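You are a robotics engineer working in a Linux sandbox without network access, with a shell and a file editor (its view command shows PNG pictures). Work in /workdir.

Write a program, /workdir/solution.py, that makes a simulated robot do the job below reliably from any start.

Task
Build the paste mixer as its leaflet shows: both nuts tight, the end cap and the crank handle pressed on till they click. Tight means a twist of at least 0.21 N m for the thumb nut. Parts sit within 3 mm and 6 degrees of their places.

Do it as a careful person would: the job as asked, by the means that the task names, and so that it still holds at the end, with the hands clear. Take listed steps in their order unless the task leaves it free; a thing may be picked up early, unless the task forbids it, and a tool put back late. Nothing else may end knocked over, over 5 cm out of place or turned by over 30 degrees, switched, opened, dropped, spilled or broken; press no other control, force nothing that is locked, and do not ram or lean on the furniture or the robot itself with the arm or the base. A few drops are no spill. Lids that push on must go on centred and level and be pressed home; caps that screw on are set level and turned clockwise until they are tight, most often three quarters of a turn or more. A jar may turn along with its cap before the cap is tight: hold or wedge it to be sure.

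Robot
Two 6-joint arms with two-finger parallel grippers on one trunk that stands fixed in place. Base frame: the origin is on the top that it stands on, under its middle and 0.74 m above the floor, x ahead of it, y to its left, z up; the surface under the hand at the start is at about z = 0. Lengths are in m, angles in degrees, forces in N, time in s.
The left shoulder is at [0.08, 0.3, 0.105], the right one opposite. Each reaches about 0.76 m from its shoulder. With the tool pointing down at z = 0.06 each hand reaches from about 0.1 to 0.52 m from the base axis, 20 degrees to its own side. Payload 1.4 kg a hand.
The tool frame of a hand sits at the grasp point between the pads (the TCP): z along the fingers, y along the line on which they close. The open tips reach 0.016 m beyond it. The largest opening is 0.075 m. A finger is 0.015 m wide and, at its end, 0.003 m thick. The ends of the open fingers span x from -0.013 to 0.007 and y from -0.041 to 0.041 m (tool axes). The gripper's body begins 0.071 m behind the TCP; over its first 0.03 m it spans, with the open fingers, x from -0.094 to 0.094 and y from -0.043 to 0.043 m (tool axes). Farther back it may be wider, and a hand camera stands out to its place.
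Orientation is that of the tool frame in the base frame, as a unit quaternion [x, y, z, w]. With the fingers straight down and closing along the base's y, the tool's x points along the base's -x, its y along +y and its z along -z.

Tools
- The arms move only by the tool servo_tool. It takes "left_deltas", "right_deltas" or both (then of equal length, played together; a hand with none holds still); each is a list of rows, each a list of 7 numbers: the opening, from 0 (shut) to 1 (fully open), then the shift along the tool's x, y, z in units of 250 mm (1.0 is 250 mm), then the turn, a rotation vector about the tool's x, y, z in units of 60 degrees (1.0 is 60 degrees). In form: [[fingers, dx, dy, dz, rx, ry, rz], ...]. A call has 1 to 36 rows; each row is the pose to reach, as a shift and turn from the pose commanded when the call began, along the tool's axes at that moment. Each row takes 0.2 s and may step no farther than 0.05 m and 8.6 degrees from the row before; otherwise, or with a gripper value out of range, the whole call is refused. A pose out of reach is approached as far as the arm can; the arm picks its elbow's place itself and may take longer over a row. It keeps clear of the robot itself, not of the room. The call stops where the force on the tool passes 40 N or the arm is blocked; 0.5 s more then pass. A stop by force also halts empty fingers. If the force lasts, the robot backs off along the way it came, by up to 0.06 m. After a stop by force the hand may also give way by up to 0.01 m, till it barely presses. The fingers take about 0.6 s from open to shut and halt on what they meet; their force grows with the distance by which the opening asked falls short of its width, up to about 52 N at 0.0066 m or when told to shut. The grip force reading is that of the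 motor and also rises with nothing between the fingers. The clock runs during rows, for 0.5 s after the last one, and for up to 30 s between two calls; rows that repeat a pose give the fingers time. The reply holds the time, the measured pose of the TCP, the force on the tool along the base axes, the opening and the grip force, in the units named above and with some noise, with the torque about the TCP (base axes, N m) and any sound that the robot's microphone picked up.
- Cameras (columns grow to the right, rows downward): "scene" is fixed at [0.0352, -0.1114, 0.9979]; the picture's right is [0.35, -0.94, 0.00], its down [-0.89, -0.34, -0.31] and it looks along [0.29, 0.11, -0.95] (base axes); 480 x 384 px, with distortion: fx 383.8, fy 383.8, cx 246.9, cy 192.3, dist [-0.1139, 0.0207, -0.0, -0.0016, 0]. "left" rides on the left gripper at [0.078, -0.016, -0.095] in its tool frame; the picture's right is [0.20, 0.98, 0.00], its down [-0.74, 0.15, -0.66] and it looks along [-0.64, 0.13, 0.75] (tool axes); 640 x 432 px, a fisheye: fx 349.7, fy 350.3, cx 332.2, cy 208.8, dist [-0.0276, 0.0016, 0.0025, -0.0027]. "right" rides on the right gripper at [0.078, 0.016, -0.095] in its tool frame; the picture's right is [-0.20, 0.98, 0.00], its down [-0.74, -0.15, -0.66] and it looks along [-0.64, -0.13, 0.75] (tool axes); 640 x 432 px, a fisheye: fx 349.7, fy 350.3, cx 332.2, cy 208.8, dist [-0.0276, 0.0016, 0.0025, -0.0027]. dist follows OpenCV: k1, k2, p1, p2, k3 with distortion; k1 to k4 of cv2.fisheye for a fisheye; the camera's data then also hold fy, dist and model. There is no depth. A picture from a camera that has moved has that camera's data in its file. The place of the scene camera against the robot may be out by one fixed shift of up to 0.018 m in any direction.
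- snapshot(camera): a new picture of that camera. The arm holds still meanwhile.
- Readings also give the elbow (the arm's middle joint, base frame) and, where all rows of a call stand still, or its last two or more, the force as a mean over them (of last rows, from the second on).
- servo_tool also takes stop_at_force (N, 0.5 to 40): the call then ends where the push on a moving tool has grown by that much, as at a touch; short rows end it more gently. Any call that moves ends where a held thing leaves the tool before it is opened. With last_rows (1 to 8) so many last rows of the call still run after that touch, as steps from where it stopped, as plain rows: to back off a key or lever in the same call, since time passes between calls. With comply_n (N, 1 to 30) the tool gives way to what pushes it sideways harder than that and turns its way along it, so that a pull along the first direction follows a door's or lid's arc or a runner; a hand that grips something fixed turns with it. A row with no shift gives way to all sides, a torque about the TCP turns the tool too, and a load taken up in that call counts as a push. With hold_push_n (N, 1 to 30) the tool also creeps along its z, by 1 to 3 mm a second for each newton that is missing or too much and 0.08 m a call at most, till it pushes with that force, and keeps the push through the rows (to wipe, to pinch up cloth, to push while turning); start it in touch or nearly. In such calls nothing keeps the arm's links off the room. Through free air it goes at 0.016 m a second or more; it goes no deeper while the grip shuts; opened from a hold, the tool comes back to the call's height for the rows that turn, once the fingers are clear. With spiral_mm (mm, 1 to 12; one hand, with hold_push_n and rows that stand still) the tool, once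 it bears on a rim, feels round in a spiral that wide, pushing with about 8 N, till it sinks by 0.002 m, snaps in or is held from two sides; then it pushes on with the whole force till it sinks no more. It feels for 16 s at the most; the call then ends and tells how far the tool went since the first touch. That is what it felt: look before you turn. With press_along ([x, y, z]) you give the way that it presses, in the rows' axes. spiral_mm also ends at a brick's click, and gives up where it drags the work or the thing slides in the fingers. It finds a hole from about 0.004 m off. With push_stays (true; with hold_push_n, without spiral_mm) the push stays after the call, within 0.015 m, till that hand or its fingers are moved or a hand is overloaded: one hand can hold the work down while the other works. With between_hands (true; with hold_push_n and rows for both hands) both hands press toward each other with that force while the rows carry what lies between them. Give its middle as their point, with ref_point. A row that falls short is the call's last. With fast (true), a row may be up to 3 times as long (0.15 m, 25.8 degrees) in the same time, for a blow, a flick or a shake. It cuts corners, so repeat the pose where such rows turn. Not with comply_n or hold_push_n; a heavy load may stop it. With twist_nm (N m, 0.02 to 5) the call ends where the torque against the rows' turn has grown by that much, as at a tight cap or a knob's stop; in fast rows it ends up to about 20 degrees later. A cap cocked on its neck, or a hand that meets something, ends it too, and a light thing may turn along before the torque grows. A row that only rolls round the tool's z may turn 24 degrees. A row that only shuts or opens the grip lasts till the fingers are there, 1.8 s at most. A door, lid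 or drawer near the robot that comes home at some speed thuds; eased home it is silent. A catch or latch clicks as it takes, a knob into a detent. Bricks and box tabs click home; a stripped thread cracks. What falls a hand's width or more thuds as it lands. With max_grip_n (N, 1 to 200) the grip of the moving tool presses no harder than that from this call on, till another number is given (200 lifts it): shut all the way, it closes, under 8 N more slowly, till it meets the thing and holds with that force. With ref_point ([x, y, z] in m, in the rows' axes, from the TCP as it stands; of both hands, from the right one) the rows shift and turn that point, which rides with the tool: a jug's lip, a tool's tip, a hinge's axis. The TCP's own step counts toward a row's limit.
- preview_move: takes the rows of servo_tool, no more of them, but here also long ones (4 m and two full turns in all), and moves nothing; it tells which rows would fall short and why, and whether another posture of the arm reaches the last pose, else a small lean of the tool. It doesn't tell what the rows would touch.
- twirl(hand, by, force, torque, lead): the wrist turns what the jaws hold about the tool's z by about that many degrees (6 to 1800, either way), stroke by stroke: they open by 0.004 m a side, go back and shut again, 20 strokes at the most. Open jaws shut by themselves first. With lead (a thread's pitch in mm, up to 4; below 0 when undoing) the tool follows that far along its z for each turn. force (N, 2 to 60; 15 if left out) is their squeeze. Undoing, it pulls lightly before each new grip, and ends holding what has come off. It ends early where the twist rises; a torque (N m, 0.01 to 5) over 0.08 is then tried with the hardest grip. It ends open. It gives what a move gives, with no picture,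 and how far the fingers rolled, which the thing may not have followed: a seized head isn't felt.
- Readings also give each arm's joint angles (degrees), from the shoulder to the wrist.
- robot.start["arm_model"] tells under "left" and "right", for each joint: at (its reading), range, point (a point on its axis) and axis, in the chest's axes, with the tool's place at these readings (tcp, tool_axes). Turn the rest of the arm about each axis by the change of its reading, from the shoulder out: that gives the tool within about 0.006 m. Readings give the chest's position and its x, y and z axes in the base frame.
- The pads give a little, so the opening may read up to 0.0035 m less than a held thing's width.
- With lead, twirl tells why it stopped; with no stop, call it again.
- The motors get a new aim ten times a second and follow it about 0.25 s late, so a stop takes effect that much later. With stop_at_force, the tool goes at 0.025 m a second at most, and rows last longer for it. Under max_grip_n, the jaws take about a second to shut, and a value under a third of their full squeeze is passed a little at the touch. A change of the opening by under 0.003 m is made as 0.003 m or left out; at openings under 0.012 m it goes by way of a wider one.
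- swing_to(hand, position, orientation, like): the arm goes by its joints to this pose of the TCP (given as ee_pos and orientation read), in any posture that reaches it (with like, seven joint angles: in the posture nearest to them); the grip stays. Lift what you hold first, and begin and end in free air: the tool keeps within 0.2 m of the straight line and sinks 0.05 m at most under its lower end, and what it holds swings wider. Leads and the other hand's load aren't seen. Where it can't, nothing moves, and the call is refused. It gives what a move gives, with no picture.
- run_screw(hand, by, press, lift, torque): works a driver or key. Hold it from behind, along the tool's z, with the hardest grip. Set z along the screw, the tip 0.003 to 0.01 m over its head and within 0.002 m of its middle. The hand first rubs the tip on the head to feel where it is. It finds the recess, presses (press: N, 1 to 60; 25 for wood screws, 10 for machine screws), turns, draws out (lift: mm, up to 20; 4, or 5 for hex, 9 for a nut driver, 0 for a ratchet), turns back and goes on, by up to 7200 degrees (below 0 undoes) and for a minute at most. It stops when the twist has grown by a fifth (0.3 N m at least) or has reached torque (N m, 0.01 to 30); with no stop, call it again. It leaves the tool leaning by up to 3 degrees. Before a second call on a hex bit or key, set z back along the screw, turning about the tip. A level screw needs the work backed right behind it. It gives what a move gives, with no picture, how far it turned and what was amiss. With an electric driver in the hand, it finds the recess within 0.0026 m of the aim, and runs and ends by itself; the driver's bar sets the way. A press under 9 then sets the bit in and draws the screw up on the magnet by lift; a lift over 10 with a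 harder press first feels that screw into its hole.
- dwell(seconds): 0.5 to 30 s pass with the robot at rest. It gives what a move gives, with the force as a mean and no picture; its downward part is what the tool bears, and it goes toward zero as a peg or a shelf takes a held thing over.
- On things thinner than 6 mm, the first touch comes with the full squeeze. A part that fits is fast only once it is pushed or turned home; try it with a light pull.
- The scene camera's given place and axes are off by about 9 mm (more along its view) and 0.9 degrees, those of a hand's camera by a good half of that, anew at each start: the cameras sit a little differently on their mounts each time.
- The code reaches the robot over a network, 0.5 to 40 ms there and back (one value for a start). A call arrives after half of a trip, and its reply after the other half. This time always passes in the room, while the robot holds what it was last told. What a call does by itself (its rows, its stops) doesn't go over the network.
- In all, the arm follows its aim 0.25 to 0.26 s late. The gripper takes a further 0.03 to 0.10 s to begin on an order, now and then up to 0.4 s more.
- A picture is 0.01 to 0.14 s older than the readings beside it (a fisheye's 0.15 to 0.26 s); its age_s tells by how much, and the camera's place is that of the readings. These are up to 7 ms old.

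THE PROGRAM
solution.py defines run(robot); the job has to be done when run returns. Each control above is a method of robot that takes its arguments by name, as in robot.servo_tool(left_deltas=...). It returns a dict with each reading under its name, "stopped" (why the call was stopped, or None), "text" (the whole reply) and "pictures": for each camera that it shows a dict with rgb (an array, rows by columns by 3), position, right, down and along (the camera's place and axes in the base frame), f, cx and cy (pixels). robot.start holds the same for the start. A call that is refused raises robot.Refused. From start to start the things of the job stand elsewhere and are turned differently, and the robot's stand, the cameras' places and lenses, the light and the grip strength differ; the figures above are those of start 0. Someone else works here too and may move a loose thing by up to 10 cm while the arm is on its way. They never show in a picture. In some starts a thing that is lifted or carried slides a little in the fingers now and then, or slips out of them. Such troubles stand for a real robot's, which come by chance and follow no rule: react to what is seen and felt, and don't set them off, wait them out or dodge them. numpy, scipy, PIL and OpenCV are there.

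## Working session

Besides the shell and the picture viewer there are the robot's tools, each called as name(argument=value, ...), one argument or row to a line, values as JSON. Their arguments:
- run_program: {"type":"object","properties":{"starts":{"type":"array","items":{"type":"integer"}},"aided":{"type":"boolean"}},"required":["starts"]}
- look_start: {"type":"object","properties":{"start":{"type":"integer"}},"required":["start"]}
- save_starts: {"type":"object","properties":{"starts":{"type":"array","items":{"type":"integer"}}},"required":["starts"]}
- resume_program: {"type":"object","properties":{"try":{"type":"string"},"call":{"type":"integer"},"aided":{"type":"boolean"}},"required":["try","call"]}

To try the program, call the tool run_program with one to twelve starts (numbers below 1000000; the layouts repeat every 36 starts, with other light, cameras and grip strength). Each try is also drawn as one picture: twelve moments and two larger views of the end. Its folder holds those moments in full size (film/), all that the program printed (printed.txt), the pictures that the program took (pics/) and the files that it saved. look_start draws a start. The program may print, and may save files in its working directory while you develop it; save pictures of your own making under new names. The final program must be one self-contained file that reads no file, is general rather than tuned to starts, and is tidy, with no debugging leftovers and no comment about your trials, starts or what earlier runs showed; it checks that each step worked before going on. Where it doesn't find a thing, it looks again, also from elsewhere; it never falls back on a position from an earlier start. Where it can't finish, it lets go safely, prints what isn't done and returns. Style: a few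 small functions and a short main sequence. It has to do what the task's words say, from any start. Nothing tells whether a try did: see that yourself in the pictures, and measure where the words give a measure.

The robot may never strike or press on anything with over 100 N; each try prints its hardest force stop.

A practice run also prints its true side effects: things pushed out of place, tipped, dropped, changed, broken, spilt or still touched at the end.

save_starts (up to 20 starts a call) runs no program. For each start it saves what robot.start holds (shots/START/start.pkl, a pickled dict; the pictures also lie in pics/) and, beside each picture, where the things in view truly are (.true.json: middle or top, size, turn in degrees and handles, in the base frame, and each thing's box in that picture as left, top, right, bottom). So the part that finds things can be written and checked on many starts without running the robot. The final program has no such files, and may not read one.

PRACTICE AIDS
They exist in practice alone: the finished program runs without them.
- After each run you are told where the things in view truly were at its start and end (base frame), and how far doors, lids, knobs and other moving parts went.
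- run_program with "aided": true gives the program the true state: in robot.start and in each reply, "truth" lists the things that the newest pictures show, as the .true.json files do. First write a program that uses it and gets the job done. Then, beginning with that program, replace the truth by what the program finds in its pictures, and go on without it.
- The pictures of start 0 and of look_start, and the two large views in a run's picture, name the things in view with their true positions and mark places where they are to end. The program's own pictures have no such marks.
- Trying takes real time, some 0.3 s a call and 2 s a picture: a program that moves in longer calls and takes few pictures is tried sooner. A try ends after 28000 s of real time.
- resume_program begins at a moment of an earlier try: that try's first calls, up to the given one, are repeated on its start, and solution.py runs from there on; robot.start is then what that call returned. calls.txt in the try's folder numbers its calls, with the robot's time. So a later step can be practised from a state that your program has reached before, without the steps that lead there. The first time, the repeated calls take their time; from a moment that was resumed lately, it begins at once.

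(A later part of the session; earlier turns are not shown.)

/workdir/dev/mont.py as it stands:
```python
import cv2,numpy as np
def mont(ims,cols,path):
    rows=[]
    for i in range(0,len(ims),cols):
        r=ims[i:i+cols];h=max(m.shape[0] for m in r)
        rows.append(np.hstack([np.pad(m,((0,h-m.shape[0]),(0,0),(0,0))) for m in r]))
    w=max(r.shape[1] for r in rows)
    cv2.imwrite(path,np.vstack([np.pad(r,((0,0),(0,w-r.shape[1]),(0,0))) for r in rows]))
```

```bash
cd /workdir && wc -l src/*.py && cat src/55_find.py src/70_look.py
```

```text
   19 src/00_head.py
   58 src/10_math.py
   63 src/20_kin.py
  110 src/30_shapes.py
   75 src/35_kit.py
  190 src/40_belief.py
  199 src/50_vision.py
  208 src/55_find.py
  215 src/60_motion.py
  198 src/65_plan.py
  192 src/70_look.py
  440 src/80_skills.py
  105 src/90_main.py
 2072 total
# ---------------------------------------------------------------- finding things

CELL = 2.5 * MM
MAP_X, MAP_Y = np.arange(-0.06, 0.7, CELL), np.arange(-0.8, 1.1, CELL)


def top_view(views, height):
    """The views' tones on a level plane, against those of the bare table."""
    total, weights = np.zeros((len(MAP_X), len(MAP_Y), 3), np.float32), 1e-3
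    coarse = np.dstack(np.meshgrid(MAP_X[::4] + 1.5 * CELL, MAP_Y[::4] + 1.5 * CELL, height, indexing="ij"))
    fine = lambda grid: cv2.resize(np.float32(grid), total.shape[1::-1])
    for view in views:
        points = moved(inv(view.recall()), coarse)
        pixels = fine(view.project(points))
        weight = (sample(view.clear, pixels) * fine(norm(points, axis=-1) ** -6))[..., None]
        total, weights = total + weight * view.tones(pixels), weights + weight
    plan = (total + 1e-3 * tone(GREY)) / weights - tone(GREY)
    table = cv2.medianBlur(np.uint8(np.clip(128 + 200 * plan[::4, ::4], 0, 255)), 15)
    return plan - np.clip(fine(table) - 128, [-80, -12, -12], [80, 12, 12]).astype(np.float32) / 200


def footprint(solids, T):
    """A filter that answers to the solids' shape, seen from above, on a ground of another colour."""
    reach = max(norm(moved(T, solid.points)[:, :2], axis=1).max() for solid in solids) + 15 * MM
    grid = np.arange(-round(reach / CELL), round(reach / CELL) + 1) * CELL
    points = moved(inv(T), np.dstack(np.meshgrid(grid, grid, 0, indexing="ij")).reshape(-1, 3))
    hits = np.min([solid.hit(moved(inv(T), 5 * UP)[0], points) for solid in solids], 0)
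    inside = np.float32(np.isfinite(hits)).reshape(len(grid), -1)
    around = cv2.dilate(inside, np.ones((9, 9))) - cv2.dilate(inside, np.ones((3, 3)))
    return inside / inside.sum() - around / around.sum()


def guesses(body, views, near=None):
    """Poses at rest where the body's colour and size fit, the best first."""
    main, found = body.solids[0], []
    allowed = body.world.area if near is None else np.hypot(MAP_X[:, None] - near[0], MAP_Y - near[1]) < 0.2
    for rest, floor in ((rise(height) @ rest, floor) for height, floor in floors(body) for rest in body.rests):
        middle, tall = pivot(body, rest)[2, 3], rest[2, 2] * np.ptp(main.z)
        plans = [top_view(views, middle + share * tall) for share in ((-0.35, 0.35) if tall > 25 * MM else (0,))]
        colour = np.maximum(likeness(plans, tone(main.paint) - tone(GREY)).min(0), 0) ** 3 * floor
        symmetric = not lies(rest) and body.name in ROUND + GEARS
        step = np.clip(6 * MM / body.size[0] * 2, 4 * DEG, 20 * DEG)
        poses = spin(np.arange(0, step if symmetric else np.pi, step)) @ rest
        alike = [solid for solid in body.solids if solid.paint == main.paint or solid.paint and lies(rest)]
        answers = np.array([cv2.filter2D(colour, -1, footprint(alike, T), borderType=cv2.BORDER_CONSTANT) for T in poses])
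        best = answers.max(0)
        for i, j in np.argwhere((best == cv2.dilate(best, np.ones((15, 15)))) & (best > 0.08) & allowed):
            found.append((best[i, j], pose([MAP_X[i], MAP_Y[j], 0]) @ poses[answers[:, i, j].argmax()]))
    return [T for _, T in sorted(found, key=lambda f: -f[0])]


def plot(bodies):
    """Where the bodies are on the map."""
    mask = np.zeros((len(MAP_X), len(MAP_Y)), np.uint8)
    for body in bodies:
        points = moved(body.pose, np.vstack([body.solids[0].points, body.points]))[:, 1::-1]
        cv2.fillConvexPoly(mask, cv2.convexHull(np.int32((points - [MAP_Y[0], MAP_X[0]]) / CELL + 0.5)), 1)
    return cv2.dilate(mask, np.ones((3, 3))) > 0


def taken(world, ignore=()):
    return plot(body for body in world.bodies if body.known and body.parent is world and body not in (world.wall, *ignore))


def yielding(body):
    """The body and the loose parts of other colours: it may be where they were, and is not mistaken for them."""
    contrast = lambda part: tone(part.solids[0].paint) - tone(GREY)
    loose = [part for part in body.world.bodies if part.name in GRIPS and not part.fitted]
    return [body] + [part for part in loose if body.handled and likeness(contrast(part), contrast(body)) < 0.4]


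def floors(body):
    """The heights at which the body may rest, and where: on the table or, if it can have fallen, on the mixer."""
    plates = [(plate.pose[2, 3] + plate.solids[0].high[2], plot([plate])) for plate in body.world.framework * body.handled]
    return [(0.0, ~taken(body.world, yielding(body)))] + plates


def overlaps(body, T):
    """Whether the body would be inside another one at this pose."""
    vague = body.world.all("obstacle") + body.world.all("leaflet")
    core = body.middle + np.vstack([share * (body.points - body.middle) for share in (0, 0.4, 0.8)])
    return room(body.world, moved(T, core), 0, vague + yielding(body)) < -3.5 * MM


def lies(T):
    return abs(T[2, 2]) < 0.7


def pivot(body, T):
    """A level frame in the middle of the body's main solid."""
    return pose(moved(T, (body.solids[0].low + body.solids[0].high) / 2)[0])


def lookalikes(body, T):
    """The poses that differ from this one only in small features."""
    count = 12 if lies(T) else 1 + (body.name in ("deck", "cover", "crank"))
    hub = pivot(body, T) if lies(T) else pose(pivot(body, T)[:3, 3], T[:3, :3])
    return hub @ spin(np.arange(count) * 2 * np.pi / count) @ inv(hub) @ T


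def lay(body, T, mm, degrees):
    """Supposes that the body is at rest within so much of this pose."""
    if body.name in ROUND and not lies(T):
        degrees = 0
    height, tilt = (6, 3) if body.name in ("deck", "cover") else (0.3, 0.8) if lies(T) else (0.05, 0.03)
    body.put(body.world, T, spread([mm, mm, height], [tilt, tilt, degrees]), pivot(body, T))
    body.loosen(spread(0, [0, 0, 7 * (body.name in GEARS and lies(T))]))
    body.known = True


def best_views(body, views, count):
    """The views that show most of the body."""
    def worth(view):
        points = moved(inv(view.recall()) @ body.pose, body.solids[0].points[::7])
        return np.mean(sample(view.clear, view.project(points)[None])[0] / norm(points, axis=1))
    return [view for view in sorted(views, key=worth, reverse=True)[:count] if worth(view) > 0.3]


def gleam(view, body):
    """How uneven the picture is where the body's bare steel should be; 1 where that cannot be seen."""
    camera = view.recall()
    points = moved(body.pose, np.vstack([solid.points for solid in body.solids if not solid.paint]))
    points = points[::len(points) // 150 + 1]
    pixels = view.project(moved(inv(camera), points))[None]
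    seen = backdrop(body.world, camera[:3, 3], points, [body])[0] & (sample(view.clear, pixels)[0] > 0)
    odd = (view.tones(pixels)[0] - tone(backdrop(body.world, camera[:3, 3], points)[1]))[seen]
    return np.median(norm(odd - np.median(odd, 0), axis=1)) if seen.mean() > 0.5 else 1.0


def hole_on_top(view, cap):
    """Whether the view shows a hole where the cap should be closed."""
    top = inv(view.recall()) @ cap.pose @ rise(cap.size[2])
    rings = np.multiply.outer([1.5 * MM, 5.8 * MM], turn(2, np.arange(6.0))[..., 0])
    inner, outer = np.median(view.tones(view.project(moved(top, rings))), 1)
    return unit(top[:3, 3]) @ top[:3, 2] < -0.35 and inner[0] < outer[0] - 0.14


def trial(body, T, views):
    """How well the body fits the views near this pose, and the fitted pose. The belief stays as it was."""
    saved = body.world.saved()
    lay(body, T, 4, np.clip(0.4 / body.size[0], 3, 10))
    views = best_views(body, views, 4)
    first = [match(view, body, 0.35)[0] for view in views[:3]]
    score = 0.0
    if max(first, default=0) > 0.4:
        lay(body, body.pose, 0.7, 2)
        matches = np.array([match(view, body) for view in views])
        score = pooled(matches) * min(1, matches[:, 1].sum() / 120)
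        if body.name in ("deck", "beater"):
            score *= np.clip(min(gleam(view, body) for view in views) / 0.05, 0.05, 1) ** 0.2
        if body.name == "cap":
            score *= 0.82 ** (lies(T) + 2 * sum(hole_on_top(view, body) for view in views))
    T = body.pose
    body.world.restore(saved)
    return 0.0 if overlaps(body, T) else score, T


def locate(body, views, near=None):
    """Searches the views for a loose body, and returns how well it matched. A poor match is only suspected."""
    body.known, best, found = False, 0.0, body.pose
    possible = [T for T in guesses(body, views, near)[:60] if not all(overlaps(body, U) for U in lookalikes(body, T))]
    for guess in possible[:16]:
        if best < 0.8 or norm(pivot(body, guess) - pivot(body, found)) < 25 * MM:
            score, T = trial(body, guess, views)
            others = [trial(body, U, views) for U in lookalikes(body, T if score > 0.3 else guess)[1:] if score > 0.3 or lies(T)]
            best, found = max((best, found), (score, T), *others, key=lambda result: result[0])
    note("locate", body.name, round(best, 2), None if found is None else (found[:3, 3] / MM, lies(found)))  #DEV
    lay(body, found, 2, 3)
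    body.known = best > 0.6
    for view in best_views(body, views, 6 * body.known):
        match(view, body)
    return best * body.known


def tell_apart(twins, views):
    """Locates two parts that look alike in either order, and keeps the better outcome."""
    world = twins[0].world
    before, outcomes = world.saved(), []
    for order in (twins, twins[::-1]):
        world.restore(before)
        outcomes.append((sum(locate(body, views) for body in order), world.saved()))
    world.restore(max(outcomes, key=lambda outcome: outcome[0])[1])


def sight_square(view, part):
    """Tells how the square of a gear or beater is turned, by the edges in the picture that run along its own."""
    square, count = SQUARES[part.name]
    options, scores = part.pose @ spin(np.arange(count) * np.pi / 2 / count), np.r_[0.08, np.zeros(count - 1)]
    for k, T in enumerate(inv(view.recall()) @ options):
        seen = np.einsum("nij,nj->ni", square.faces, inv(T)[:3, 3] - square.points).max(1) > 0
        at, ahead = (view.project(moved(T, (square.points + d)[seen])) for d in (0, square.tangents))
        run, around = 1.5 * unit(ahead - at), at + np.indices((3, 3)).reshape(2, -1).T[:, None] - 1
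        across, along = (norm(view.tones(around + d) - view.tones(around - d), axis=-1) for d in (run[:, ::-1] * [1, -1], run))
        scores[k] += np.mean((across - along) / (across + along + 0.05), 1).max()
    note("  square", ["%.2f" % s for s in scores], "CHANGED" * bool(scores.argmax()))  #DEV
    part.recast(options[scores.argmax()])


def sight_rim(view, bowl, seat):
    """Finds the bowl near its seat by its rim, which is a dark ring when seen from straight above."""
    for body in bowl.world.framework:
        match(view, body)
    shifts = np.dstack(np.meshgrid(*2 * [np.arange(-7, 7.1, 0.25)], 0)).reshape(-1, 1, 3) * MM
    rims = moved(seat.pose, shifts + turn(2, np.radians(np.arange(0, 360, 2))) @ [54.7 * MM, 0, 47 * MM])
    seen = np.all([backdrop(bowl.world, view.recall()[:3, 3], rim, [bowl])[0] for rim in rims[[0, -1]]], 0)
    pixels = view.project(moved(inv(view.recall()), rims))
    brightness = view.tones(pixels)[..., 0] @ (sample(view.clear, pixels).min(0) * seen)
    bowl.put(seat.parent, seat.pose @ pose(shifts[brightness.argmin(), 0]), spread(0.5, 0.3))
# ---------------------------------------------------------------- looking

SWEEP = ([(yaw, -35, 108, 84, 0, 0) for yaw in (25, 0, -25, -50)]
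         + [(-10, -25, 100, 84, -25, roll) for roll in (-45, -90)]
         + [(yaw, -25, 100, 84, 25, -90) for yaw in (-25, 5, 35, 65, 95)]
         + [(yaw, 12, 70, 80, -25, 90) for yaw in (20, 0, -20, -40, -60)]
         + [(-65, -15, 95, 84, -20, 100)])


def sweep(arm, stray, earlier=()):
    """Pictures of the whole table from high above, but for those taken earlier. The arm strays by so many degrees."""
    views = []
    arm.other.park()
    arm.opening = 20 * MM
    for yaw, *others in SWEEP:
        goal = np.radians([yaw + RANDOM.uniform(-stray, stray), *others]) * arm.mirror
        fresh = all(view.arm is not arm or norm(view.reading - goal) > 10 * DEG for view in earlier)
        if fresh and arm.room(arm.pose_at(goal)) > 19 * MM:
            arm.travel(goal)
            views.append(arm.snap())
    arm.park()
    return views


def sight_fingers(arm):
    """Finds how the camera sits on the hand, from the fingers against the wall."""
    arm.follow([np.radians([0, 5, 70, 75, 0, 0]), np.radians([-10, -40, 90, 50, 0, 0]) * arm.mirror])
    for opening in (75, 50, 28):
        arm.glide(opening=opening * MM)
        view = arm.snap()
        shares = [match(view, finger)[0] for finger in arm.fingers]
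        note("fingers", np.round(shares, 2))  #DEV
    arm.park()


def add_obstacle(world, solids, T=np.eye(4)):
    obstacle = Body(world, "obstacle", solids, known=True)
    obstacle.local = T
    return obstacle


def landmark(body, views, doubt, near=None):
    """Finds a large thing that lies across in front of the robot."""
    world, before = body.world, body.world.saved()
    across = [T @ spin(np.pi * (T[1, 0] > 0)) for T in guesses(body, views, near) if abs(T[0, 0]) < 0.6][:3]
    best = 0.6, before
    for T in (T @ pose([slide * doubt * MM, 0, 0]) for slide in (0, -2, 2, -4, 4) for T in across):
        if best[0] < 0.8:
            world.restore(before)
            lay(body, T, doubt, 5)
            shares = [match(view, body)[0] for view in best_views(body, views, 20)]
            note(body.name, np.round(shares, 2))  #DEV
            best = max(best, (np.median(shares[:8] or 0), world.saved()), key=lambda outcome: outcome[0])
    world.restore(best[1])
    world.now()
    if best[1] is before:
        raise Setback("the %s is nowhere to be seen" % body.name)


def side_wall(views, nearest):
    """How far to the left the dark line runs where table and wall meet."""
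    strip = cv2.GaussianBlur(top_view(views, 0)[np.abs(MAP_X - 0.35) < 0.2, :, 0], (0, 0), 2)
    profile = np.median(cv2.erode(strip, np.ones((1, 5))), 0)
    return max(nearest, MAP_Y[np.where(np.abs(MAP_Y - nearest - 0.1) < 0.1, profile, np.inf).argmin()])


def map_clutter(world, views):
    """Notes whatever else of wood or copper stands about."""
    plan = top_view(views, 12 * MM)
    known = np.uint8(taken(world))
    brown = np.uint8(likeness(plan[..., 1:], (tone(WOOD) - tone(GREY))[1:]) > 0.75) & ~known
    fringe = cv2.dilate(known, np.ones((9, 9)))
    tall = cv2.morphologyEx(brown, cv2.MORPH_OPEN, np.ones((13, 13)))
    for mask, height in ((tall, 100), (brown & ~cv2.dilate(tall, np.ones((9, 9))), 12)):
        for contour in cv2.findContours(mask, cv2.RETR_EXTERNAL, cv2.CHAIN_APPROX_SIMPLE)[0]:
            if np.ptp(contour, axis=0).max() * CELL > 45 * MM and not fringe[contour[..., 1], contour[..., 0]].all():
                add_obstacle(world, [Solid(GLOSS, [0, height], (contour[:, 0, ::-1] * CELL + [MAP_X[0], MAP_Y[0]]) / MM)])


def survey(world, stray):
    """Calibrates both arms on the mixer's base, then finds the walls and the parts."""
    base, leaflet = world.all("base")[0], world.all("leaflet")[0]
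    base.known = False
    for arm in world.arms:
        sight_fingers(arm)
    views = [view for arm in world.arms for view in sweep(arm, stray)]
    landmark(base, views, 15)
    base.fitted = True
    landmark(leaflet, views, 30, base.centre + [0.3, 0, 0])
    left = side_wall(views, leaflet.centre[1] + 0.5)
    world.wall.local[1, 3], world.area = left - 0.01, (MAP_Y < left - 0.03) & (MAP_Y > left - 1.13)
    add_obstacle(world, WALL, pose([leaflet.centre[0] + 0.1, 0, 0]))
    world.now()
    for view in sweep(world.arms[0], 0, views):
        match(view, base)
        views.append(view)
    twins = world.all("cap") + world.all("bush")
    for body in world.bodies:
        if not body.known and body not in twins:
            locate(body, views)
    tell_apart(twins, views)
    map_clutter(world, views)
    world.bare = world.area & ~plot(world.all("deck") + world.all("cover"))
    world.now()


def look(arm):
    """Takes a picture and matches the mixer, which may have been nudged. Returns the matched share."""
    mixer, view = arm.world.framework, arm.snap()
    in_sight = sum(Outline(view, body).length for body in mixer) > 200
    jolts = {mixer[0]: spread([2, 2, 0], [0, 0, 1]), arm.hand: spread([2, 2, 1], 0.6)}
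    share = track(view, mixer, jolts, enough=0.5 * in_sight)
    return share if in_sight else 1.0


def viewpoints(arm, place, distance, steepest=10, flattest=60):
    """Joint angles from which the camera has a free sight of a place, the nearest first."""
    count = 3000
    T = pointing(0 * UP, RANDOM.uniform(-np.pi, np.pi, count), RANDOM.uniform(-35, 45, count) * DEG)
    T = T @ spin(RANDOM.uniform(-50, 50, count) * DEG, 0)
    eye, spot = np.moveaxis(moved(T @ arm.camera.local, np.array([0 * UP, distance * unit(np.array([0, -0.27, 1]))])), 1, 0)
    T[:, :3, 3] += place - spot
    q, slope = arm.reading_for(T), np.arccos((eye - spot)[:, 2] / distance) / DEG
    good = np.flatnonzero((slack(q) > 3 * DEG) & (fold(q) > 0) & (slope > steepest) & (slope < flattest))[:150]
    good = good[arm.room(T[good]) > 15 * MM]
    good = good[np.argsort(norm(q[good] - arm.reading, axis=1))]
    return q[good], (place + eye - spot)[good]


def views_of(arm, place, distance, count, ignore=(), **slopes):
    """Pictures of a place from different sides."""
    views, (options, eyes) = [], viewpoints(arm, place, distance, **slopes)
    while len(views) < count and len(options):
        apart = 0.0
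        if backdrop(arm.world, eyes[0], 0.9 * place + 0.1 * eyes[:1], (arm.hand, *arm.fingers, *ignore))[0][0]:
            arm.other.park()
            arm.travel(options[0])
            views.append(arm.snap())
            apart = 0.5 * distance
        others = norm(eyes - eyes[0], axis=1) > apart
        options, eyes = options[others], eyes[others]
    return views


def view_from_above(body):
    arm = body.world.nearest_arm(body.centre)
    for distance, viewer in ((0.2, arm), (0.25, arm), (0.25, arm.other), (0.28, arm)):
        for view in views_of(viewer, body.centre, distance, 1, arm.world.bodies, steepest=0, flattest=10):
            return view
    raise Setback("no camera gets above the " + body.name)


def find_mixer(arm):
    base = arm.world.all("base")[0]
    views = views_of(arm, base.centre * [1, 1, 0], 0.36, 4, arm.world.bodies, flattest=45)
    landmark(base, views, 15, base.centre)


def look_for(part, place, distance):
    """Searches for the part round a place or, given none, all over the table."""
    if place is None:
        views = [view for arm in part.world.arms for view in sweep(arm, 8)]
    else:
        arm = part.world.nearest_arm(place)
        arm.other.park()
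        views = views_of(arm, place, distance, 3, [part], steepest=20 if part.known else 10, flattest=45)
    if views:
        locate(part, views, place)
        part.world.now()
    return part.known


def look_closer(part):
    """Tells whether closer looks agree on where the part is."""
    for _ in range(3):
        before = part.centre
        if not look_for(part, before, 0.19) or norm(part.centre - before) < 7 * MM:
            return part.known
    part.known = False
    return False


def find(part):
    """Looks for a part that is not where it was thought: near that place, behind the stand, on the mixer, all over."""
    world, before = part.world, part.centre
    places = [before * [1, 1, 0] + 20 * MM * UP] if norm(before[:2]) > 50 * MM else []
    places += [stand.centre + [0.07, 0, 0] for stand in world.all("stand") if stand.known]
    places += [base.centre * [1, 1, 2] for base in world.all("base") if part.handled]
    part.known = part.fitted = False
    if not any(look_for(part, place, 0.26) and (not part.handled or look_closer(part)) for place in places + [None]):
        raise Setback("the %s is nowhere to be seen" % part.name)
    part.trusted = norm(part.centre - before) < 6 * MM
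```

```bash
cd /workdir && grep -n "locate" runs/051_start361/out.txt | head -50; cat dev/sh.py; ls runs/051_start361 | head -20
```

```text
9:[121] locate deck 0.99 (array([339.7, 302.7, 0.7]), False)
10:[121] locate cover 0.87 (array([481.6, 270.9, 10.4]), False)
11:[121] locate stand 0.9 (array([ 456.6, -258.5, -0. ]), False)
12:[121] locate bowl 0.89 (array([141.6, 127.7, -0. ]), False)
13:[121] locate drive gear 0.91 (array([ 601.4, -256.9, -0. ]), False)
14:[121] locate long sleeve 1.0 (array([321.2, 158.3, 0. ]), False)
15:[121] locate long sleeve 0.99 (array([135.9, -20.3, 0. ]), False)
16:[121] locate crank 0.93 (array([ 264.7, -508.5, 0. ]), False)
17:[121] locate short sleeve 0.93 (array([ 341.4, -230.5, 0. ]), False)
18:[121] locate short sleeve 0.97 (array([122.1, 27.9, 0. ]), False)
19:[121] locate beater 0.99 (array([ 345.7, -324.7, 7.9]), True)
20:[121] locate beater 0.96 (array([191.5, -73.5, 8. ]), True)
21:[121] locate small gear 0.98 (array([ 104.3, -107.4, -0. ]), False)
22:[121] locate small gear 0.96 (array([ 186.6, -338.5, -0. ]), False)
23:[121] locate nut 0.89 (array([230.3, -15.4, 0. ]), False)
24:[121] locate nut 0.99 (array([ 230.1, -237.9, 0. ]), False)
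25:[121] locate handle 1.0 (array([ 122.4, -196.5, 11. ]), True)
26:[121] locate cap 0.98 (array([ 285.8, -304.7, 0. ]), False)
27:[121] locate bush 1.0 (array([ 228.5, -137.8, 0. ]), False)
28:[121] locate bush 1.0 (array([ 228.5, -137.8, 0. ]), False)
29:[121] locate cap 0.99 (array([ 285.8, -304.7, 0. ]), False)
162:[571] locate small gear 0.9 (array([ 212.5, -421.2, 0. ]), False)
163:[580] locate small gear 0.96 (array([ 212.5, -420.2, 0. ]), False)
172:[617] locate small gear 1.04 (array([ 392.8, -386.8, 0. ]), False)
173:[626] locate small gear 1.04 (array([ 392.7, -386.2, 0. ]), False)
315:[1172] locate handle 0.33 (array([ 410.7, -147.5, 89.5]), True)
316:[1181] locate handle 0.1 (array([ 420.4, -147. , 26.9]), True)
317:[1191] locate handle 0.23 (array([493.2, -14.2, 11. ]), True)
318:[1290] locate handle 0.38 (array([423.9, 71.1, 89.5]), True)
320:[1299] locate handle 0.25 (array([501.7, 191.8, 11. ]), True)
321:[1309] locate handle 0.36 (array([ 482.7, -220. , -0. ]), False)
322:[1319] locate handle 0.3 (array([ 413. , -204.1, 11. ]), True)
323:[1418] locate handle 0.36 (array([422.9, 67.5, 89.6]), True)
325:[1424] locate handle 0.33 (array([427.2, 22.1, 124.5]), True)
326:[1434] locate handle 0.34 (array([ 485.2, -243. , 11. ]), True)
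327:[1444] locate handle 0.29 (array([372.4, 64. , 26.9]), True)
328:[1543] locate handle 0.32 (array([422.1, 67.2, 78.5]), False)
330:[1552] locate handle 0.24 (array([355.7, 64.2, 26.9]), True)
331:[1562] locate handle 0.54 (array([ 485. , -298.9, 11. ]), True)
332:[1571] locate handle 0.23 (array([517.4, -67.8, 11. ]), True)
333:[1670] locate handle 0.27 (array([422.5, 68.7, 78.5]), False)
335:[1679] locate handle 0.23 (array([343.9, 86.8, 26.9]), True)
336:[1689] locate handle 0.32 (array([ 484.6, -291.5, -0. ]), False)
337:[1699] locate handle 0.22 (array([ 386.5, -113.8, 124.4]), True)
338:[1801] locate handle 0.33 (array([417.7, 47.4, 89.5]), True)
340:[1810] locate handle 0.13 (array([456.3, 33.3, 15.9]), False)
341:[1820] locate handle 0.3 (array([ 391.8, -106.7, 26.9]), True)
342:[1829] locate handle 0.2 (array([ 411.7, -154.9, 26.9]), True)
343:[1925] locate handle 0.25 (array([352.7, 62.4, 26.9]), True)
345:[1934] locate handle 0.24 (array([349.8, 64.1, 26.9]), True)
"""sh.py RUN cols size  call[:name[:name..]] ...   (name '-' = whole picture; suffix ! = no fit)"""
import sys,pickle,glob,time,os;sys.path.insert(0,'/workdir/dev')
os.environ['OMP_NUM_THREADS']='1'
from mont import mont
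for f in sorted(glob.glob('/workdir/src/*.py'))+['/workdir/dev/hooks.py']:exec(compile(open(f).read(),f,'exec'))
np.set_printoptions(precision=2,suppress=True,linewidth=200,legacy='1.25')
note=print
def rundir(r): return r if r!='.' and os.path.isdir(r) else sorted(glob.glob('/workdir/runs/%s*'%r))[-1] if r!='.' else sorted(glob.glob('/workdir/runs/*'))[-1]
_S={}
def shots(run):
    run=rundir(run)
    if run not in _S:
        s=pickle.load(open(run+'/shots.pkl','rb'))
        fs=sorted((f for f in glob.glob(run+'/pics/*.png') if 'scene' not in f),key=lambda f:int(os.path.basename(f).split('_')[0]))[-len(s):]
        _S[run]={x[0]:(*x,f) for x,f in zip(s,fs)}
    return _S[run]
def state(run,call,world=None):
    c,side,meta,blob,f=shots(run)[call];assert side in f,(side,f)
    w=loads(blob);arm=next(a for a in w.arms if a.side==side)
    if world is not None:
        b=next(a for a in world.arms if a.side==side);b.reading,b.width=arm.reading,arm.width;b.assume(b.reading,b.width);w,arm=world,b
    return w,View(arm,dict(meta,rgb=cv2.imread(f)[:,:,::-1]))
def draw(view,body,size=300,fit=True,extra=None):
    o=Outline(view,body)
    if o.length<25:return np.zeros((size,size,3),np.uint8)
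    sh=o.fit((body.doubt(view.arm.camera)+(0 if extra is None else np.diag(extra**2)))*(1 if fit else 1e-6))
    px,_=o.placed(o.twist);c=(px.min(0)+px.max(0))/2;h=int(np.ptp(px,axis=0).max()*.6)+12;s=size/2/h
    im=cv2.getRectSubPix(np.uint8(255*np.clip(o.view.rgb/200,0,1)**.7),(2*h,2*h),tuple(map(float,c)))[:,:,::-1];im=cv2.resize(im,(size,size),interpolation=cv2.INTER_CUBIC)
    for u,g in zip(px,o.good):cv2.circle(im,tuple((((u-c)*s+size/2-.5)*16).astype(int)),14,(0,255,0) if g else (255,0,255),-1,cv2.LINE_AA,4)
    im=np.ascontiguousarray(im[::-1,::-1]);cv2.putText(im,'%s %.2f'%(body.name,sh),(3,14),0,.5,(0,255,255),1);return im
def nearest(w,v,name):
    return min((b for b in w.bodies if b.name.startswith(name.replace('_',' '))),key=lambda b:norm(b.centre-v.arm.hand.pose[:3,3])+(not b.known))
def whole(v,size):
    im=np.uint8(255*np.clip(v.rgb/200,0,1)**.7)[::-1,::-1,::-1];return np.ascontiguousarray(cv2.resize(im,(size*640//432,size),interpolation=cv2.INTER_AREA if size<432 else cv2.INTER_CUBIC))
def cp(run,k): return loads(open(rundir(run)+'/cp%02d.bin'%k,'rb').read())
def survey_views(run,w):
    import re
    end=int(re.search(r'\[(\d+)\] === STEP 0',open(rundir(run)+'/out.txt').read())[1])
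    return [state(run,c,w)[1] for c in list(shots(run))[6:] if c<=end]
def plan_image(views,h=0):
    p=top_view(views,h);rgb=np.exp((p+tone(GREY))@inv(OPPONENT).T)-12
    return np.ascontiguousarray(np.uint8(255*np.clip(rgb/200,0,1)**.7)[:,:,::-1])
def topx(p): return np.int32((np.atleast_2d(p)[:,1::-1]-[MAP_Y[0],MAP_X[0]])/CELL)
if __name__=='__main__':
    ims=[];size=int(sys.argv[3])
    for a in sys.argv[4:]:
        c,*names=a.split(':');w,v=state(sys.argv[1],int(c))
        for n in names or ['-']:
            im=whole(v,size) if n=='-' else draw(v,nearest(w,v,n.strip('!')),size,n[-1]!='!')
            cv2.putText(im,c,(3,size-6),0,.5,(0,255,255),1);ims.append(im)
    mont(ims,int(sys.argv[2]),'/workdir/view/m.png')
def overlay(w,v,names=None):
    im=whole(v,432)
    for b in w.bodies:
        if b.known and (b.fitted or b is v.arm.load if names is None else b.name in names):
            o=Outline(v,b)
            if o.length:
                for u in o.placed(np.zeros(6))[0]:cv2.circle(im,(int(639.5-u[0]),int(431.5-u[1])),0 if b.name!='base' else 1,(0,255,0),-1)
    return im
calls.txt
cp00.bin
cp01.bin
cp02.bin
cp03.bin
cp04.bin
cp05.bin
cp06.bin
cp07.bin
cp08.bin
cp09.bin
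cp10.bin
cp11.bin
cp12.bin
cp13.bin
cp14.bin
cp15.bin
cp16.bin
cp17.bin
film
```

```bash
cd /workdir && sed -n 295,320p runs/051_start361/out.txt | cut -c1-260; cat src/80_skills.py
```

```text
[1097] press 3 [-0.2 0.3 -0.7] [-3.6, -2.0, -0.7] [(0.148, -94.0, 2)]
[1102] FITTED cap 0.99 [ 1.9 0.5 2.9 -0.7 -0.3 0.2] | -
[1102] === STEP 17 handle t 1273 real 1925 cpu 77
[1102] plan handle right cost 6.3 9 tilt 63 aside 0
[1106] seen 0.98
[1109] seen 0.91
[1115] gripped handle width 20.9 off [ 0.8 -0.3 0.7] | -
[1118] held 0.77 [ 0. -0.5 -0.5 0.2 -0.2 -0.9] w 20.9 mixer 0.73 | -
[1122] held 0.80 [ 0.1 0.1 0. 0. 0.2 -0. ] w 20.9 mixer 0.50 | -
[1122] parent 0.70 [-0.3 0. 48.8 -0.1 0.5 -0.8] | err [2.1 0.4 1.4] tilt 2/2 dyaw -1
[1129] held 0.82 [-0. 0. 0. 0.1 0.2 -0.1] w 20.9 mixer 0.62 | -
[1129] parent 0.60 [-0.5 -0.2 48.8 -0.1 0.3 -0.5] | err [1.8 0.4 1.4] tilt 2/2 dyaw -1
[1132] lined up [-0. 0.1 22.9]
[1135] sunk [ 2. -1.2 -0.2] skew [ 0. -0. 0.] [0.5, -0.4, 1.4] | -
[1139] FITTED handle 0.73 [ 1.4 -1.7 -0.4 0.5 -0.8 -0.3] | -
[1139] press the handle right cost 1.2 tilt 20
[1147] press 3 [-0.6 -1.1 -5.7] [-1.6, -0.4, -1.3] [(0.148, -100.0, 7)]
[1148] press 6 [ -2.8 -1.8 -17.4] [-4.0, -2.2, -3.4] [(0.148, -108.0, 8)]
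[1149] press 9 [ -5.6 -4.6 -26.7] [0.8, 0.5, 1.8] [(0.147, -115.0, 8)]
[1163] FITTED handle 0.06 [ 1.4 -1.7 -0.4 0.5 -0.8 -0.3] | -
[1172] locate handle 0.33 (array([ 410.7, -147.5, 89.5]), True)
[1181] locate handle 0.1 (array([ 420.4, -147. , 26.9]), True)
[1191] locate handle 0.23 (array([493.2, -14.2, 11. ]), True)
[1290] locate handle 0.38 (array([423.9, 71.1, 89.5]), True)
[1290] SETBACK the handle is nowhere to be seen
[1299] locate handle 0.25 (array([501.7, 191.8, 11. ]), True)
# ---------------------------------------------------------------- handling

TIGHT = 0.33
TWISTS = {"small gear": [0, -5, 5, -29, 29, -12, 12, -21, 21, -40, 40], "crank": [0, -3, 3, -7, 7, -14, 14, -22, 22]}


class Seat:
    """Where a part belongs on another one (mm), how far it slides down to there, and how many turns of it fit."""

    def __init__(self, parent, x, z, depth, ways=24, phase=0):
        self.parent, self.depth, self.ways, self.part = parent, depth * MM, ways, None
        self.local, self.clicks = pose([x * MM, 0, z * MM], turn(2, phase * DEG)), parent.world.clicks

    @property
    def pose(self):
        return self.parent.pose @ self.local

    @property
    def clicked(self):
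        return self.parent.world.clicks > self.clicks

    def turns(self, ways=None):
        return self.pose @ spin(np.linspace(0, 2 * np.pi, ways or self.ways, endpoint=False))

    def offset(self, part):
        return (inv(self.pose) @ part.pose)[:3, 3]

    def guides(self, part):
        return self.offset(part)[2] < self.depth - 6 * MM

    def hand(self, part, height, skew=np.eye(4)):
        """The hand's pose that holds the part so high above the seat."""
        return self.pose @ rise(height) @ skew @ inv(part.local)


def approach(arm, part, held, opening):
    """Brings the open fingers round the part, looking at it on the way down. Returns the grip."""
    arm.other.park()
    arm.opening = opening
    arm.travel(arm.reading_for(rise(40 * MM) @ part.pose @ held))
    for height, doubt, least in ((35 * MM, 3, 0.4), (12 * MM, 1, 0.2)):
        arm.glide(rise(height) @ part.pose @ held)
        arm.expect_at(rise(height) @ part.pose @ held)
        look(arm)
        part.loosen(spread([doubt, doubt, 0], [0, 0, doubt * (part.name not in ROUND or lies(part.pose))]), pose(part.centre))
        share = match(arm.view, part, 0.4)[0]
        note("  seen %.2f" % share)  #DEV
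        if share < least and not part.trusted:
            arm.lift(40 * MM - height)
            find(part)
            raise Setback("the %s was not where it had been seen" % part.name)
        if part.name in GEARS:
            T = part.pose @ held
            sight_square(arm.view, part)
            held = inv(part.pose) @ T
    arm.settle(rise(2 * MM) @ part.pose @ held, 1.0 * MM)
    arm.glide(part.pose @ held)
    arm.expect_at(part.pose @ held)
    look(arm)
    match(arm.view, part)
    return held


def grasp(arm, part):
    part.attach(arm.hand)
    arm.load, part.handled, part.fitted, part.trusted = part, True, False, False
    arm.glide(opening=0, max_grip_n=200)


def pick(arm, part, held, aside):
    """Grips the part, which the pads draw to their middle, and lifts it."""
    width, shift = GRIPS[part.name][0] * MM, pose([0, aside, 0])
    held = approach(arm, part, held @ shift, width + 11 * MM + 2 * abs(aside)) @ inv(shift)
    part.local = part.local @ held @ shift @ inv(held)
    arm.way_back = part.pose, inv(held)
    grasp(arm, part)
    note("gripped", part.name, "width %.1f" % (arm.width / MM), "off", show(inv(held) @ inv(part.local))[:3], err(part))  #DEV
    if arm.width > width + 5 * MM:
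        let_go(arm)
        find(part)
        raise Setback("the fingers met something wider than the " + part.name)
    part.loosen(spread([1, 3, 1], [2, 2, 2]) * (1 + abs(aside) / (15 * MM)), arm.pads)
    part.tie(arm.hand, arm.hand.pose @ inv(held), spread([99, 0.5, 99], [3, 99, 9]), arm.pads)
    if part.name == "bowl":
        part.local = inv(held)
    arm.lift(40 * MM)
    check_load(arm)


def check_load(arm):
    """Checks that the part is still in the fingers and looks how. Returns how well the mixer matched."""
    part = arm.load
    before = part.local  #DEV
    mixer = look(arm)
    if arm.empty:
        raise Setback("the %s is not in the fingers" % part.name)
    part.loosen(spread(0.2, 0.4), arm.pads)
    share = 1 if part.name == "bowl" else track(arm.view, [part], {part: spread([3, 0.3, 3], [1, 8, 1])}, arm.pads)
    note("  held %.2f" % share, show(pose(-PAD) @ part.local @ inv(before) @ pose(PAD)), "w %.1f mixer %.2f" % (arm.width / MM, mixer), err(part))  #DEV
    if share < (0.1 if part.name == "small gear" else 0.3) or arm.width > (GRIPS[part.name][0] + 3) * MM:
        raise Setback("the %s sits badly in the fingers" % part.name)
    return mixer


def sight_seat(arm, seat):
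    """Looks at the held part and at what it goes on."""
    if check_load(arm) < 0.25:
        find_mixer(arm)
        raise Setback("the mixer was not where it had been seen")
    if seat.parent.name not in FRAMEWORK:
        seat.parent.loosen(spread([0.3, 0.3, 0], 0.3))
        track(arm.view, [seat.parent], {seat.parent: spread([1.5, 1.5, 0.3], [2, 2, 4 * (seat.parent.name not in ROUND)])})
        note("  parent %.2f" % match(arm.view, seat.parent, 9)[0], show(seat.parent.local), err(seat.parent))  #DEV


def line_up(arm, part, seat):
    """Brings the held part just above the mouth of its seat."""
    if part.name == "beater":
        edgewise = arm.width > 8.4 * MM
        part.recast(part.pose @ spin(wrapped(heading(part.local[1]) + edgewise * np.pi / 4, np.pi / 2)))
    cost, _, goal = best_carry(arm, part, None, seat.turns(), seat.depth, inv(part.local))
    if cost > 10 and part.name in ROUND:
        goal = best_carry(arm, part, None, seat.turns(120), seat.depth, inv(part.local))[2]
    if goal is None:
        raise Setback("the %s cannot reach its place in this grip" % part.name)
    seat.local = inv(seat.parent.pose) @ goal
    for clearance in (10 * MM, 20 * MM):
        arm.travel(arm.reading_for(seat.hand(part, seat.depth + clearance + part.sway)))
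        for height, within in ((6 * MM + part.sway, 1.2 * MM), (3 * MM, 0.6 * MM)):
            arm.glide(seat.hand(part, seat.depth + height))
            sight_seat(arm, seat)
            arm.settle(seat.hand(part, seat.depth + height), within)
        note("  lined up", seat.offset(part) / MM)  #DEV
        if norm(seat.offset(part)[:2]) < 8 * MM:
            return
        arm.lift(25 * MM)
    raise Setback("something keeps the %s from its place" % part.name)


def sink(arm, part, seat, skew):
    """Lowers the held part till it bears on something, and returns its height above the seat."""
    while True:
        goal = max(seat.offset(part)[2] - 8 * MM, -6 * MM)
        arm.glide(seat.hand(part, goal, skew), pace=3.5 * MM)
        height = seat.offset(part)[2]
        if height - goal > 5.5 * MM or height < 0 or arm.empty:
            note("  sunk", seat.offset(part) / MM, "skew", show(skew)[[0, 1, 5]], arm.reply[arm.side + "_force"], err(part))  #DEV
            return height


def rub(arm, part, seat, skew):
    """Slides the held part to and fro on what it bears on, from corner to corner, till it drops."""
    start, force = seat.offset(part), 1.2
    T = seat.hand(part, start[2] - MM, skew)
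    for angle in np.radians([45, 233, 37, 135, 323, 127, 280, 80, 190, 0]):
        arm.glide(arm.leaning(T, seat.pose[:3, :3] @ turn(2, angle) @ [force, 0, -2]), pace=4 * MM)
        note("   rub", show(inv(seat.pose) @ part.pose))  #DEV
        shift = seat.offset(part) - start
        if shift[2] < -2 * MM:
            return True
        force = min(force * (1.25 if norm(shift) < 3 * MM else 0.8), 2.5)
    return False


def skews(arm, part, seat):
    """What to try in turn: a square is twisted, and anything else shifted along the line of sight, which is least sure."""
    if part.name in TWISTS:
        return spin(np.radians(TWISTS[part.name]))
    shifts = [0, 2.5, 4.5, -2, 1, 6, 3.5, -4] if part.name == "beater" else [0, 0, 1.5, -1.5, 2.5, -2.5]
    return pose(-np.outer(shifts, unit(seat.offset(arm.camera) * [1, 1, 0])) * MM)


def ease_down(arm, part, seat, floor):
    """Lowers the held part onto its seat; where it catches, it is rubbed about, then lifted and tried afresh."""
    lowest_catch = {"beater": 3.2, "cover": 4}.get(part.name, 6)
    for tries, skew in enumerate(skews(arm, part, seat)):
        if tries:
            height = seat.offset(part)[2]
            above = (height if seat.guides(part) else max(height, seat.depth)) + 3.5 * MM
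            T = seat.hand(part, above, skew)
            if slack(arm.reading_for(T)) < 0 or arm.room(T, laden=False) < -MM:
                continue
            arm.lead = np.zeros(6)
            arm.lift(above - height + MM)
            part.loosen(spread([1, 0.2, 1], [1, 3, 1]), arm.pads)
            sight_seat(arm, seat)
            arm.settle(seat.hand(part, above, skew), 0.8 * MM)
        while sink(arm, part, seat, skew) > floor + min(2.5 + tries, lowest_catch) * MM and not arm.empty:
            if seat.guides(part):
                skew = pose(seat.offset(part) * [0.8, 0.8, 0], skew[:3, :3])
            if not rub(arm, part, seat, skew):
                break
        else:
            return
    raise Setback("the %s does not go down" % part.name)


def let_go(arm):
    part = arm.load
    arm.lead = np.zeros(6)
    arm.glide(arm.hand.pose)
    part.attach(arm.world)
    arm.load = None
    arm.lift(35 * MM, opening=max(GRIPS[part.name][0] * MM, arm.width) + 7 * MM)


def set_down(arm, T):
    """Puts the held part on the table."""
    part = arm.load
    arm.travel(arm.reading_for(rise(30 * MM) @ T @ inv(part.local)))
    for height in range(12, -7, -3):
        arm.glide(rise(height * MM) @ T @ inv(part.local))
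        if (part.pose - T)[2, 3] > (height + 4) * MM:
            break
    let_go(arm)
    lay(part, T, 3, 5)
    match(arm.snap(), part)


def put_aside(arm, part):
    """Puts the held part on a free spot, or failing that back where it was taken."""
    for rest in RESTS[part.name]:
        rolls = rest @ spin(np.arange(12 if lies(rest) else 1) * np.pi / 6)
        stop = best_carry(arm, part, None, resting_places(part, rolls, 400), 30 * MM, inv(part.local))[2]
        if stop is not None:
            return set_down(arm, stop)
    source, part.local = arm.way_back
    set_down(arm, source)


def fetch(part, seat):
    """Picks the part up in a grip that reaches its seat, by way of the table if need be. Returns the arm."""
    for _ in range(4):
        arm, held, aside, stop = plan_carry(part, seat.turns(), seat.depth)
        pick(arm, part, held, aside)
        if stop is None:
            return arm
        set_down(arm, stop)
    raise Setback("the %s cannot be brought to its place" % part.name)


def insert(part, seat, floor=0.0):
    """Slides the part onto its seat. Returns the arm, its fingers still shut."""
    arm = fetch(part, seat)
    try:
        line_up(arm, part, seat)
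        ease_down(arm, part, seat, floor)
    except Setback:
        dropped_onto_seat = arm.empty and norm(seat.offset(part)[:2]) < 5 * MM
        would_hook_the_deck = part.name == "beater" and norm(seat.offset(part)) < 20 * MM
        if not (dropped_onto_seat or would_hook_the_deck):
            raise
    if norm(seat.offset(part)[:2]) > 9 * MM:
        raise Setback("the %s has gone down beside its place" % part.name)
    return arm


def confirm(arm, part, seat, floor=0.0):
    """Looks whether the part sits on its seat, or so high above it at most."""
    part.attach(seat.parent)
    part.local = rise(min(floor - seat.offset(part)[2], 0)) @ part.local
    part.loosen(spread(0.5, 0.5))
    jolt = spread([1.5, 1.5, 3], [2, 2, 4 * (part.name not in ROUND)])
    if look(arm) < 0.25:
        find_mixer(arm)
    share = track(arm.view, [part], {part: jolt})
    if share < 0.45:
        views = views_of(arm, pivot(part, part.pose)[:3, 3], 0.24, 3, [part])
        share = np.mean([track(view, [part], {part: 2 * jolt}) for view in views] or 0)
        arm.world.now()
    elif part.name in SQUARES:
        sight_square(arm.view, part)
    note("FITTED", part.name, "%.2f" % share, show(inv(seat.pose) @ part.pose), err(part))  #DEV
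    if share < 0.35 and not part.fitted:
        find(part)
        raise Setback("the %s has not stayed in its place" % part.name)
    if norm(seat.offset(part)[:2]) > 8 * MM or norm(seat.offset(part)) > floor + 8 * MM:
        raise Setback("the %s is not quite home" % part.name)
    if floor == 0:
        part.loosen(spread([0, 0, 0.5], [0.5, 0.5, 0]))
        part.tie(seat.parent, seat.pose, spread([0.6, 0.6, 0.2], [0.3, 0.3, 99]))
    part.fitted = True


def fit(part, seat, floor=0.0):
    arm = insert(part, seat, floor)
    let_go(arm)
    confirm(arm, part, seat, floor)


def nudge(bowl, seat):
    """Pushes the bowl's rim in small steps, till the fingers are where the rim belongs."""
    arm, T = plan_nudge(bowl, seat)
    out, aim = unit((moved(T, PAD)[0] - seat.pose[:3, 3]) * [1, 1, 0]), norm(seat.offset(bowl)) + MM
    beside = pose((aim + 7 * MM) * out) @ T
    arm.other.park()
    arm.opening = 0
    arm.travel(arm.reading_for(rise(25 * MM) @ beside))
    arm.settle(beside, 1.5 * MM)
    look(arm)
    while aim > -12 * MM:
        arm.glide(pose(aim * out) @ T, pace=2 * MM)
        short = (arm.pads - T @ pose(PAD))[:3, 3] @ out
        note("   push %.1f %.1f" % (aim / MM, short / MM))  #DEV
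        if short < 0.3 * MM:
            break
        aim -= np.clip(0.7 * short, 0.6 * MM, 2 * MM)
    arm.glide(beside, rise(25 * MM) @ beside)
    arm.glide(opening=30 * MM)


def centre_bowl(bowl, seat, within=2.2 * MM):
    """The ring leaves the bowl too much play, so it is checked from above and nudged till it is in the middle."""
    for tries in range(8):
        sight_rim(view_from_above(bowl), bowl, seat)
        note("   RIM", seat.offset(bowl) / MM, err(bowl))  #DEV
        if norm(seat.offset(bowl)) < max(within, (1.2 + tries / 6) * MM):
            return
        nudge(bowl, seat)
    raise Setback("the bowl does not come to rest in the middle")


def fit_bowl(bowl, seat):
    arm = fetch(bowl, seat)
    line_up(arm, bowl, seat)
    arm.settle(seat.hand(bowl, 1.5 * MM), 0.5 * MM)
    let_go(arm)
    confirm(arm, bowl, seat)
    centre_bowl(bowl, seat, 1.3 * MM)


def fit_crank(crank, seat):
    """Leaves the crank over the post, which bears it when the handle is pressed on. It droops within its play."""
    arm = insert(crank, seat)
    angle = heading((inv(crank.pose) @ crank.world.all("base")[0].pose)[:3, 0])
    arm.glide(rise(MM) @ crank.pose @ spin(angle) @ inv(crank.local))
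    seat.parent.local = seat.parent.local @ spin(heading((inv(seat.pose) @ crank.pose)[:3, 0]))
    let_go(arm)
    confirm(arm, crank, seat)
    for body in (seat.parent, crank):
        body.local = body.local @ spin(2 * DEG, 1)
    crank.loosen(spread([0.6, 0.6, 0.2], [1, 1.5, 2]))


def spin_down(arm, nut, seat, held):
    """Spins the nut down in a grip that slips once it bears. Returns the twist that reads while it runs free."""
    drags = []
    for count in range(170 // (len(held) - 1)):
        stroke = seat.pose @ rise(np.clip(seat.offset(nut)[2], 0, 8 * MM)) @ held
        if count % 4 == 0:
            arm.settle(stroke[0], 1.5 * MM)
            look(arm)
            nut.loosen(spread([0.2, 0.2, 2], 0))
            match(arm.view, nut)
        arm.glide(*stroke[1:], opening=0, max_grip_n=30, fast=True)
        drags.append(arm.reply[arm.side + "_moment"][2])
        arm.glide(*stroke[-2::-1], opening=44 * MM, fast=True)
        if drags[-1] > min(np.median(drags), 0.1) + 0.15 and seat.offset(nut)[2] < 4.5 * MM:
            break
    note("  drags", drags, seat.offset(nut) / MM, err(nut))  #DEV
    return min(np.percentile(drags, 30), 0.12)


def tighten(arm, seat, held, free):
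    """Turns the nut on slowly in a firm grip. Tells whether its twist has become enough."""
    for _ in range(12):
        arm.glide(seat.pose @ held, opening=44 * MM)
        twists = [free]
        for angle in np.radians(np.arange(4, 41, 4)):
            arm.glide(seat.pose @ spin(-angle) @ held, opening=0, max_grip_n=200)
            twists.append(arm.reply[arm.side + "_moment"][2])
            note("  tighten %.2f" % twists[-1], (inverse(arm.aim) - arm.reading)[3:] / DEG, [t["yaw"] for t in D.truth if t["name"] == "thumb nut"])  #DEV
            if np.mean(twists[-2:]) - free > TIGHT:
                return True
    return False


def screw_on(nut, seat):
    if not nut.fitted:
        fit(nut, seat, 9 * MM)
    arm, held = plan_stroke(nut, seat)
    arm.other.park()
    arm.opening = 44 * MM
    arm.travel(arm.reading_for(seat.pose @ rise(35 * MM) @ held[0]))
    tight = tighten(arm, seat, held[len(held) // 2 - 1], spin_down(arm, nut, seat, held))
    arm.glide(arm.hand.pose, rise(35 * MM) @ arm.hand.pose, opening=44 * MM)
    nut.fitted = tight
    confirm(arm, nut, seat, 0 if tight else 9 * MM)
    if not tight:
        raise Setback("the nut does not get tight")


def bear_down(arm, seat):
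    """Presses straight down, harder and harder, till something clicks or the hand slips."""
    T = arm.hand.pose
    for force in range(3, 40, 3):
        sunk = np.clip((arm.hand.pose - T)[2, 3], -10 * MM, 0)
        stopped = arm.glide(arm.leaning(rise(sunk) @ T, -force * UP), pace=4 * MM)
        shift = (arm.hand.pose - T)[:3, 3]
        note("  press", force, shift / MM, arm.reply[arm.side + "_force"], [(t["centre"][2], t["yaw"], t["tilt"]) for t in D.truth if t["name"] in ("crank arm", "crank handle", "end cap")])  #DEV
        if stopped or seat.clicked or norm(shift * [2, 2, 1]) > 20 * MM:
            break
    arm.glide(arm.hand.pose)


def press_on(part, seat):
    """Starts the part on its pin, then presses it home with the shut fingers."""
    if not part.fitted:
        fit(part, seat, 3 * MM)
    if not seat.clicked:
        arm, T = plan_press(part)
        arm.other.park()
        arm.travel(arm.reading_for(rise(20 * MM) @ T))
        arm.glide(rise(8 * MM) @ T, opening=0)
        arm.settle(rise(4 * MM) @ T, 0.8 * MM)
        arm.glide(T)
        bear_down(arm, seat)
        arm.glide(rise(20 * MM) @ T)
        arm.glide(opening=30 * MM)
        part.fitted = seat.clicked
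        confirm(arm, part, seat, 3 * MM)
        if not seat.clicked:
            arm.blocked.append(T)
            raise Setback("the %s has not clicked" % part.name)


def level_crank(handle, seat):
    """Pressing the handle on wedges the crank askew within its play. A light pull sets it level again."""
    arm, T = plan_pull(handle)
    handle.trusted = True
    approach(arm, handle, inv(handle.pose) @ T, 36 * MM)
    hub = seat.parent.pose
    arm.glide(opening=0, max_grip_n=15)
    tilts("before")  #DEV
    arm.glide(hub @ spin(-7 * DEG, 1) @ inv(hub) @ arm.hand.pose, pace=2 * MM)
    tilts("pulled")  #DEV
    arm.lift(35 * MM, opening=36 * MM)
    seat.parent.loosen(spread([1, 1, 0.3], [1, 2, 8]))
    handle.tie(seat.parent, seat.pose, spread(0.5, [9, 9, 99]))
    confirm(arm, handle, seat)
```

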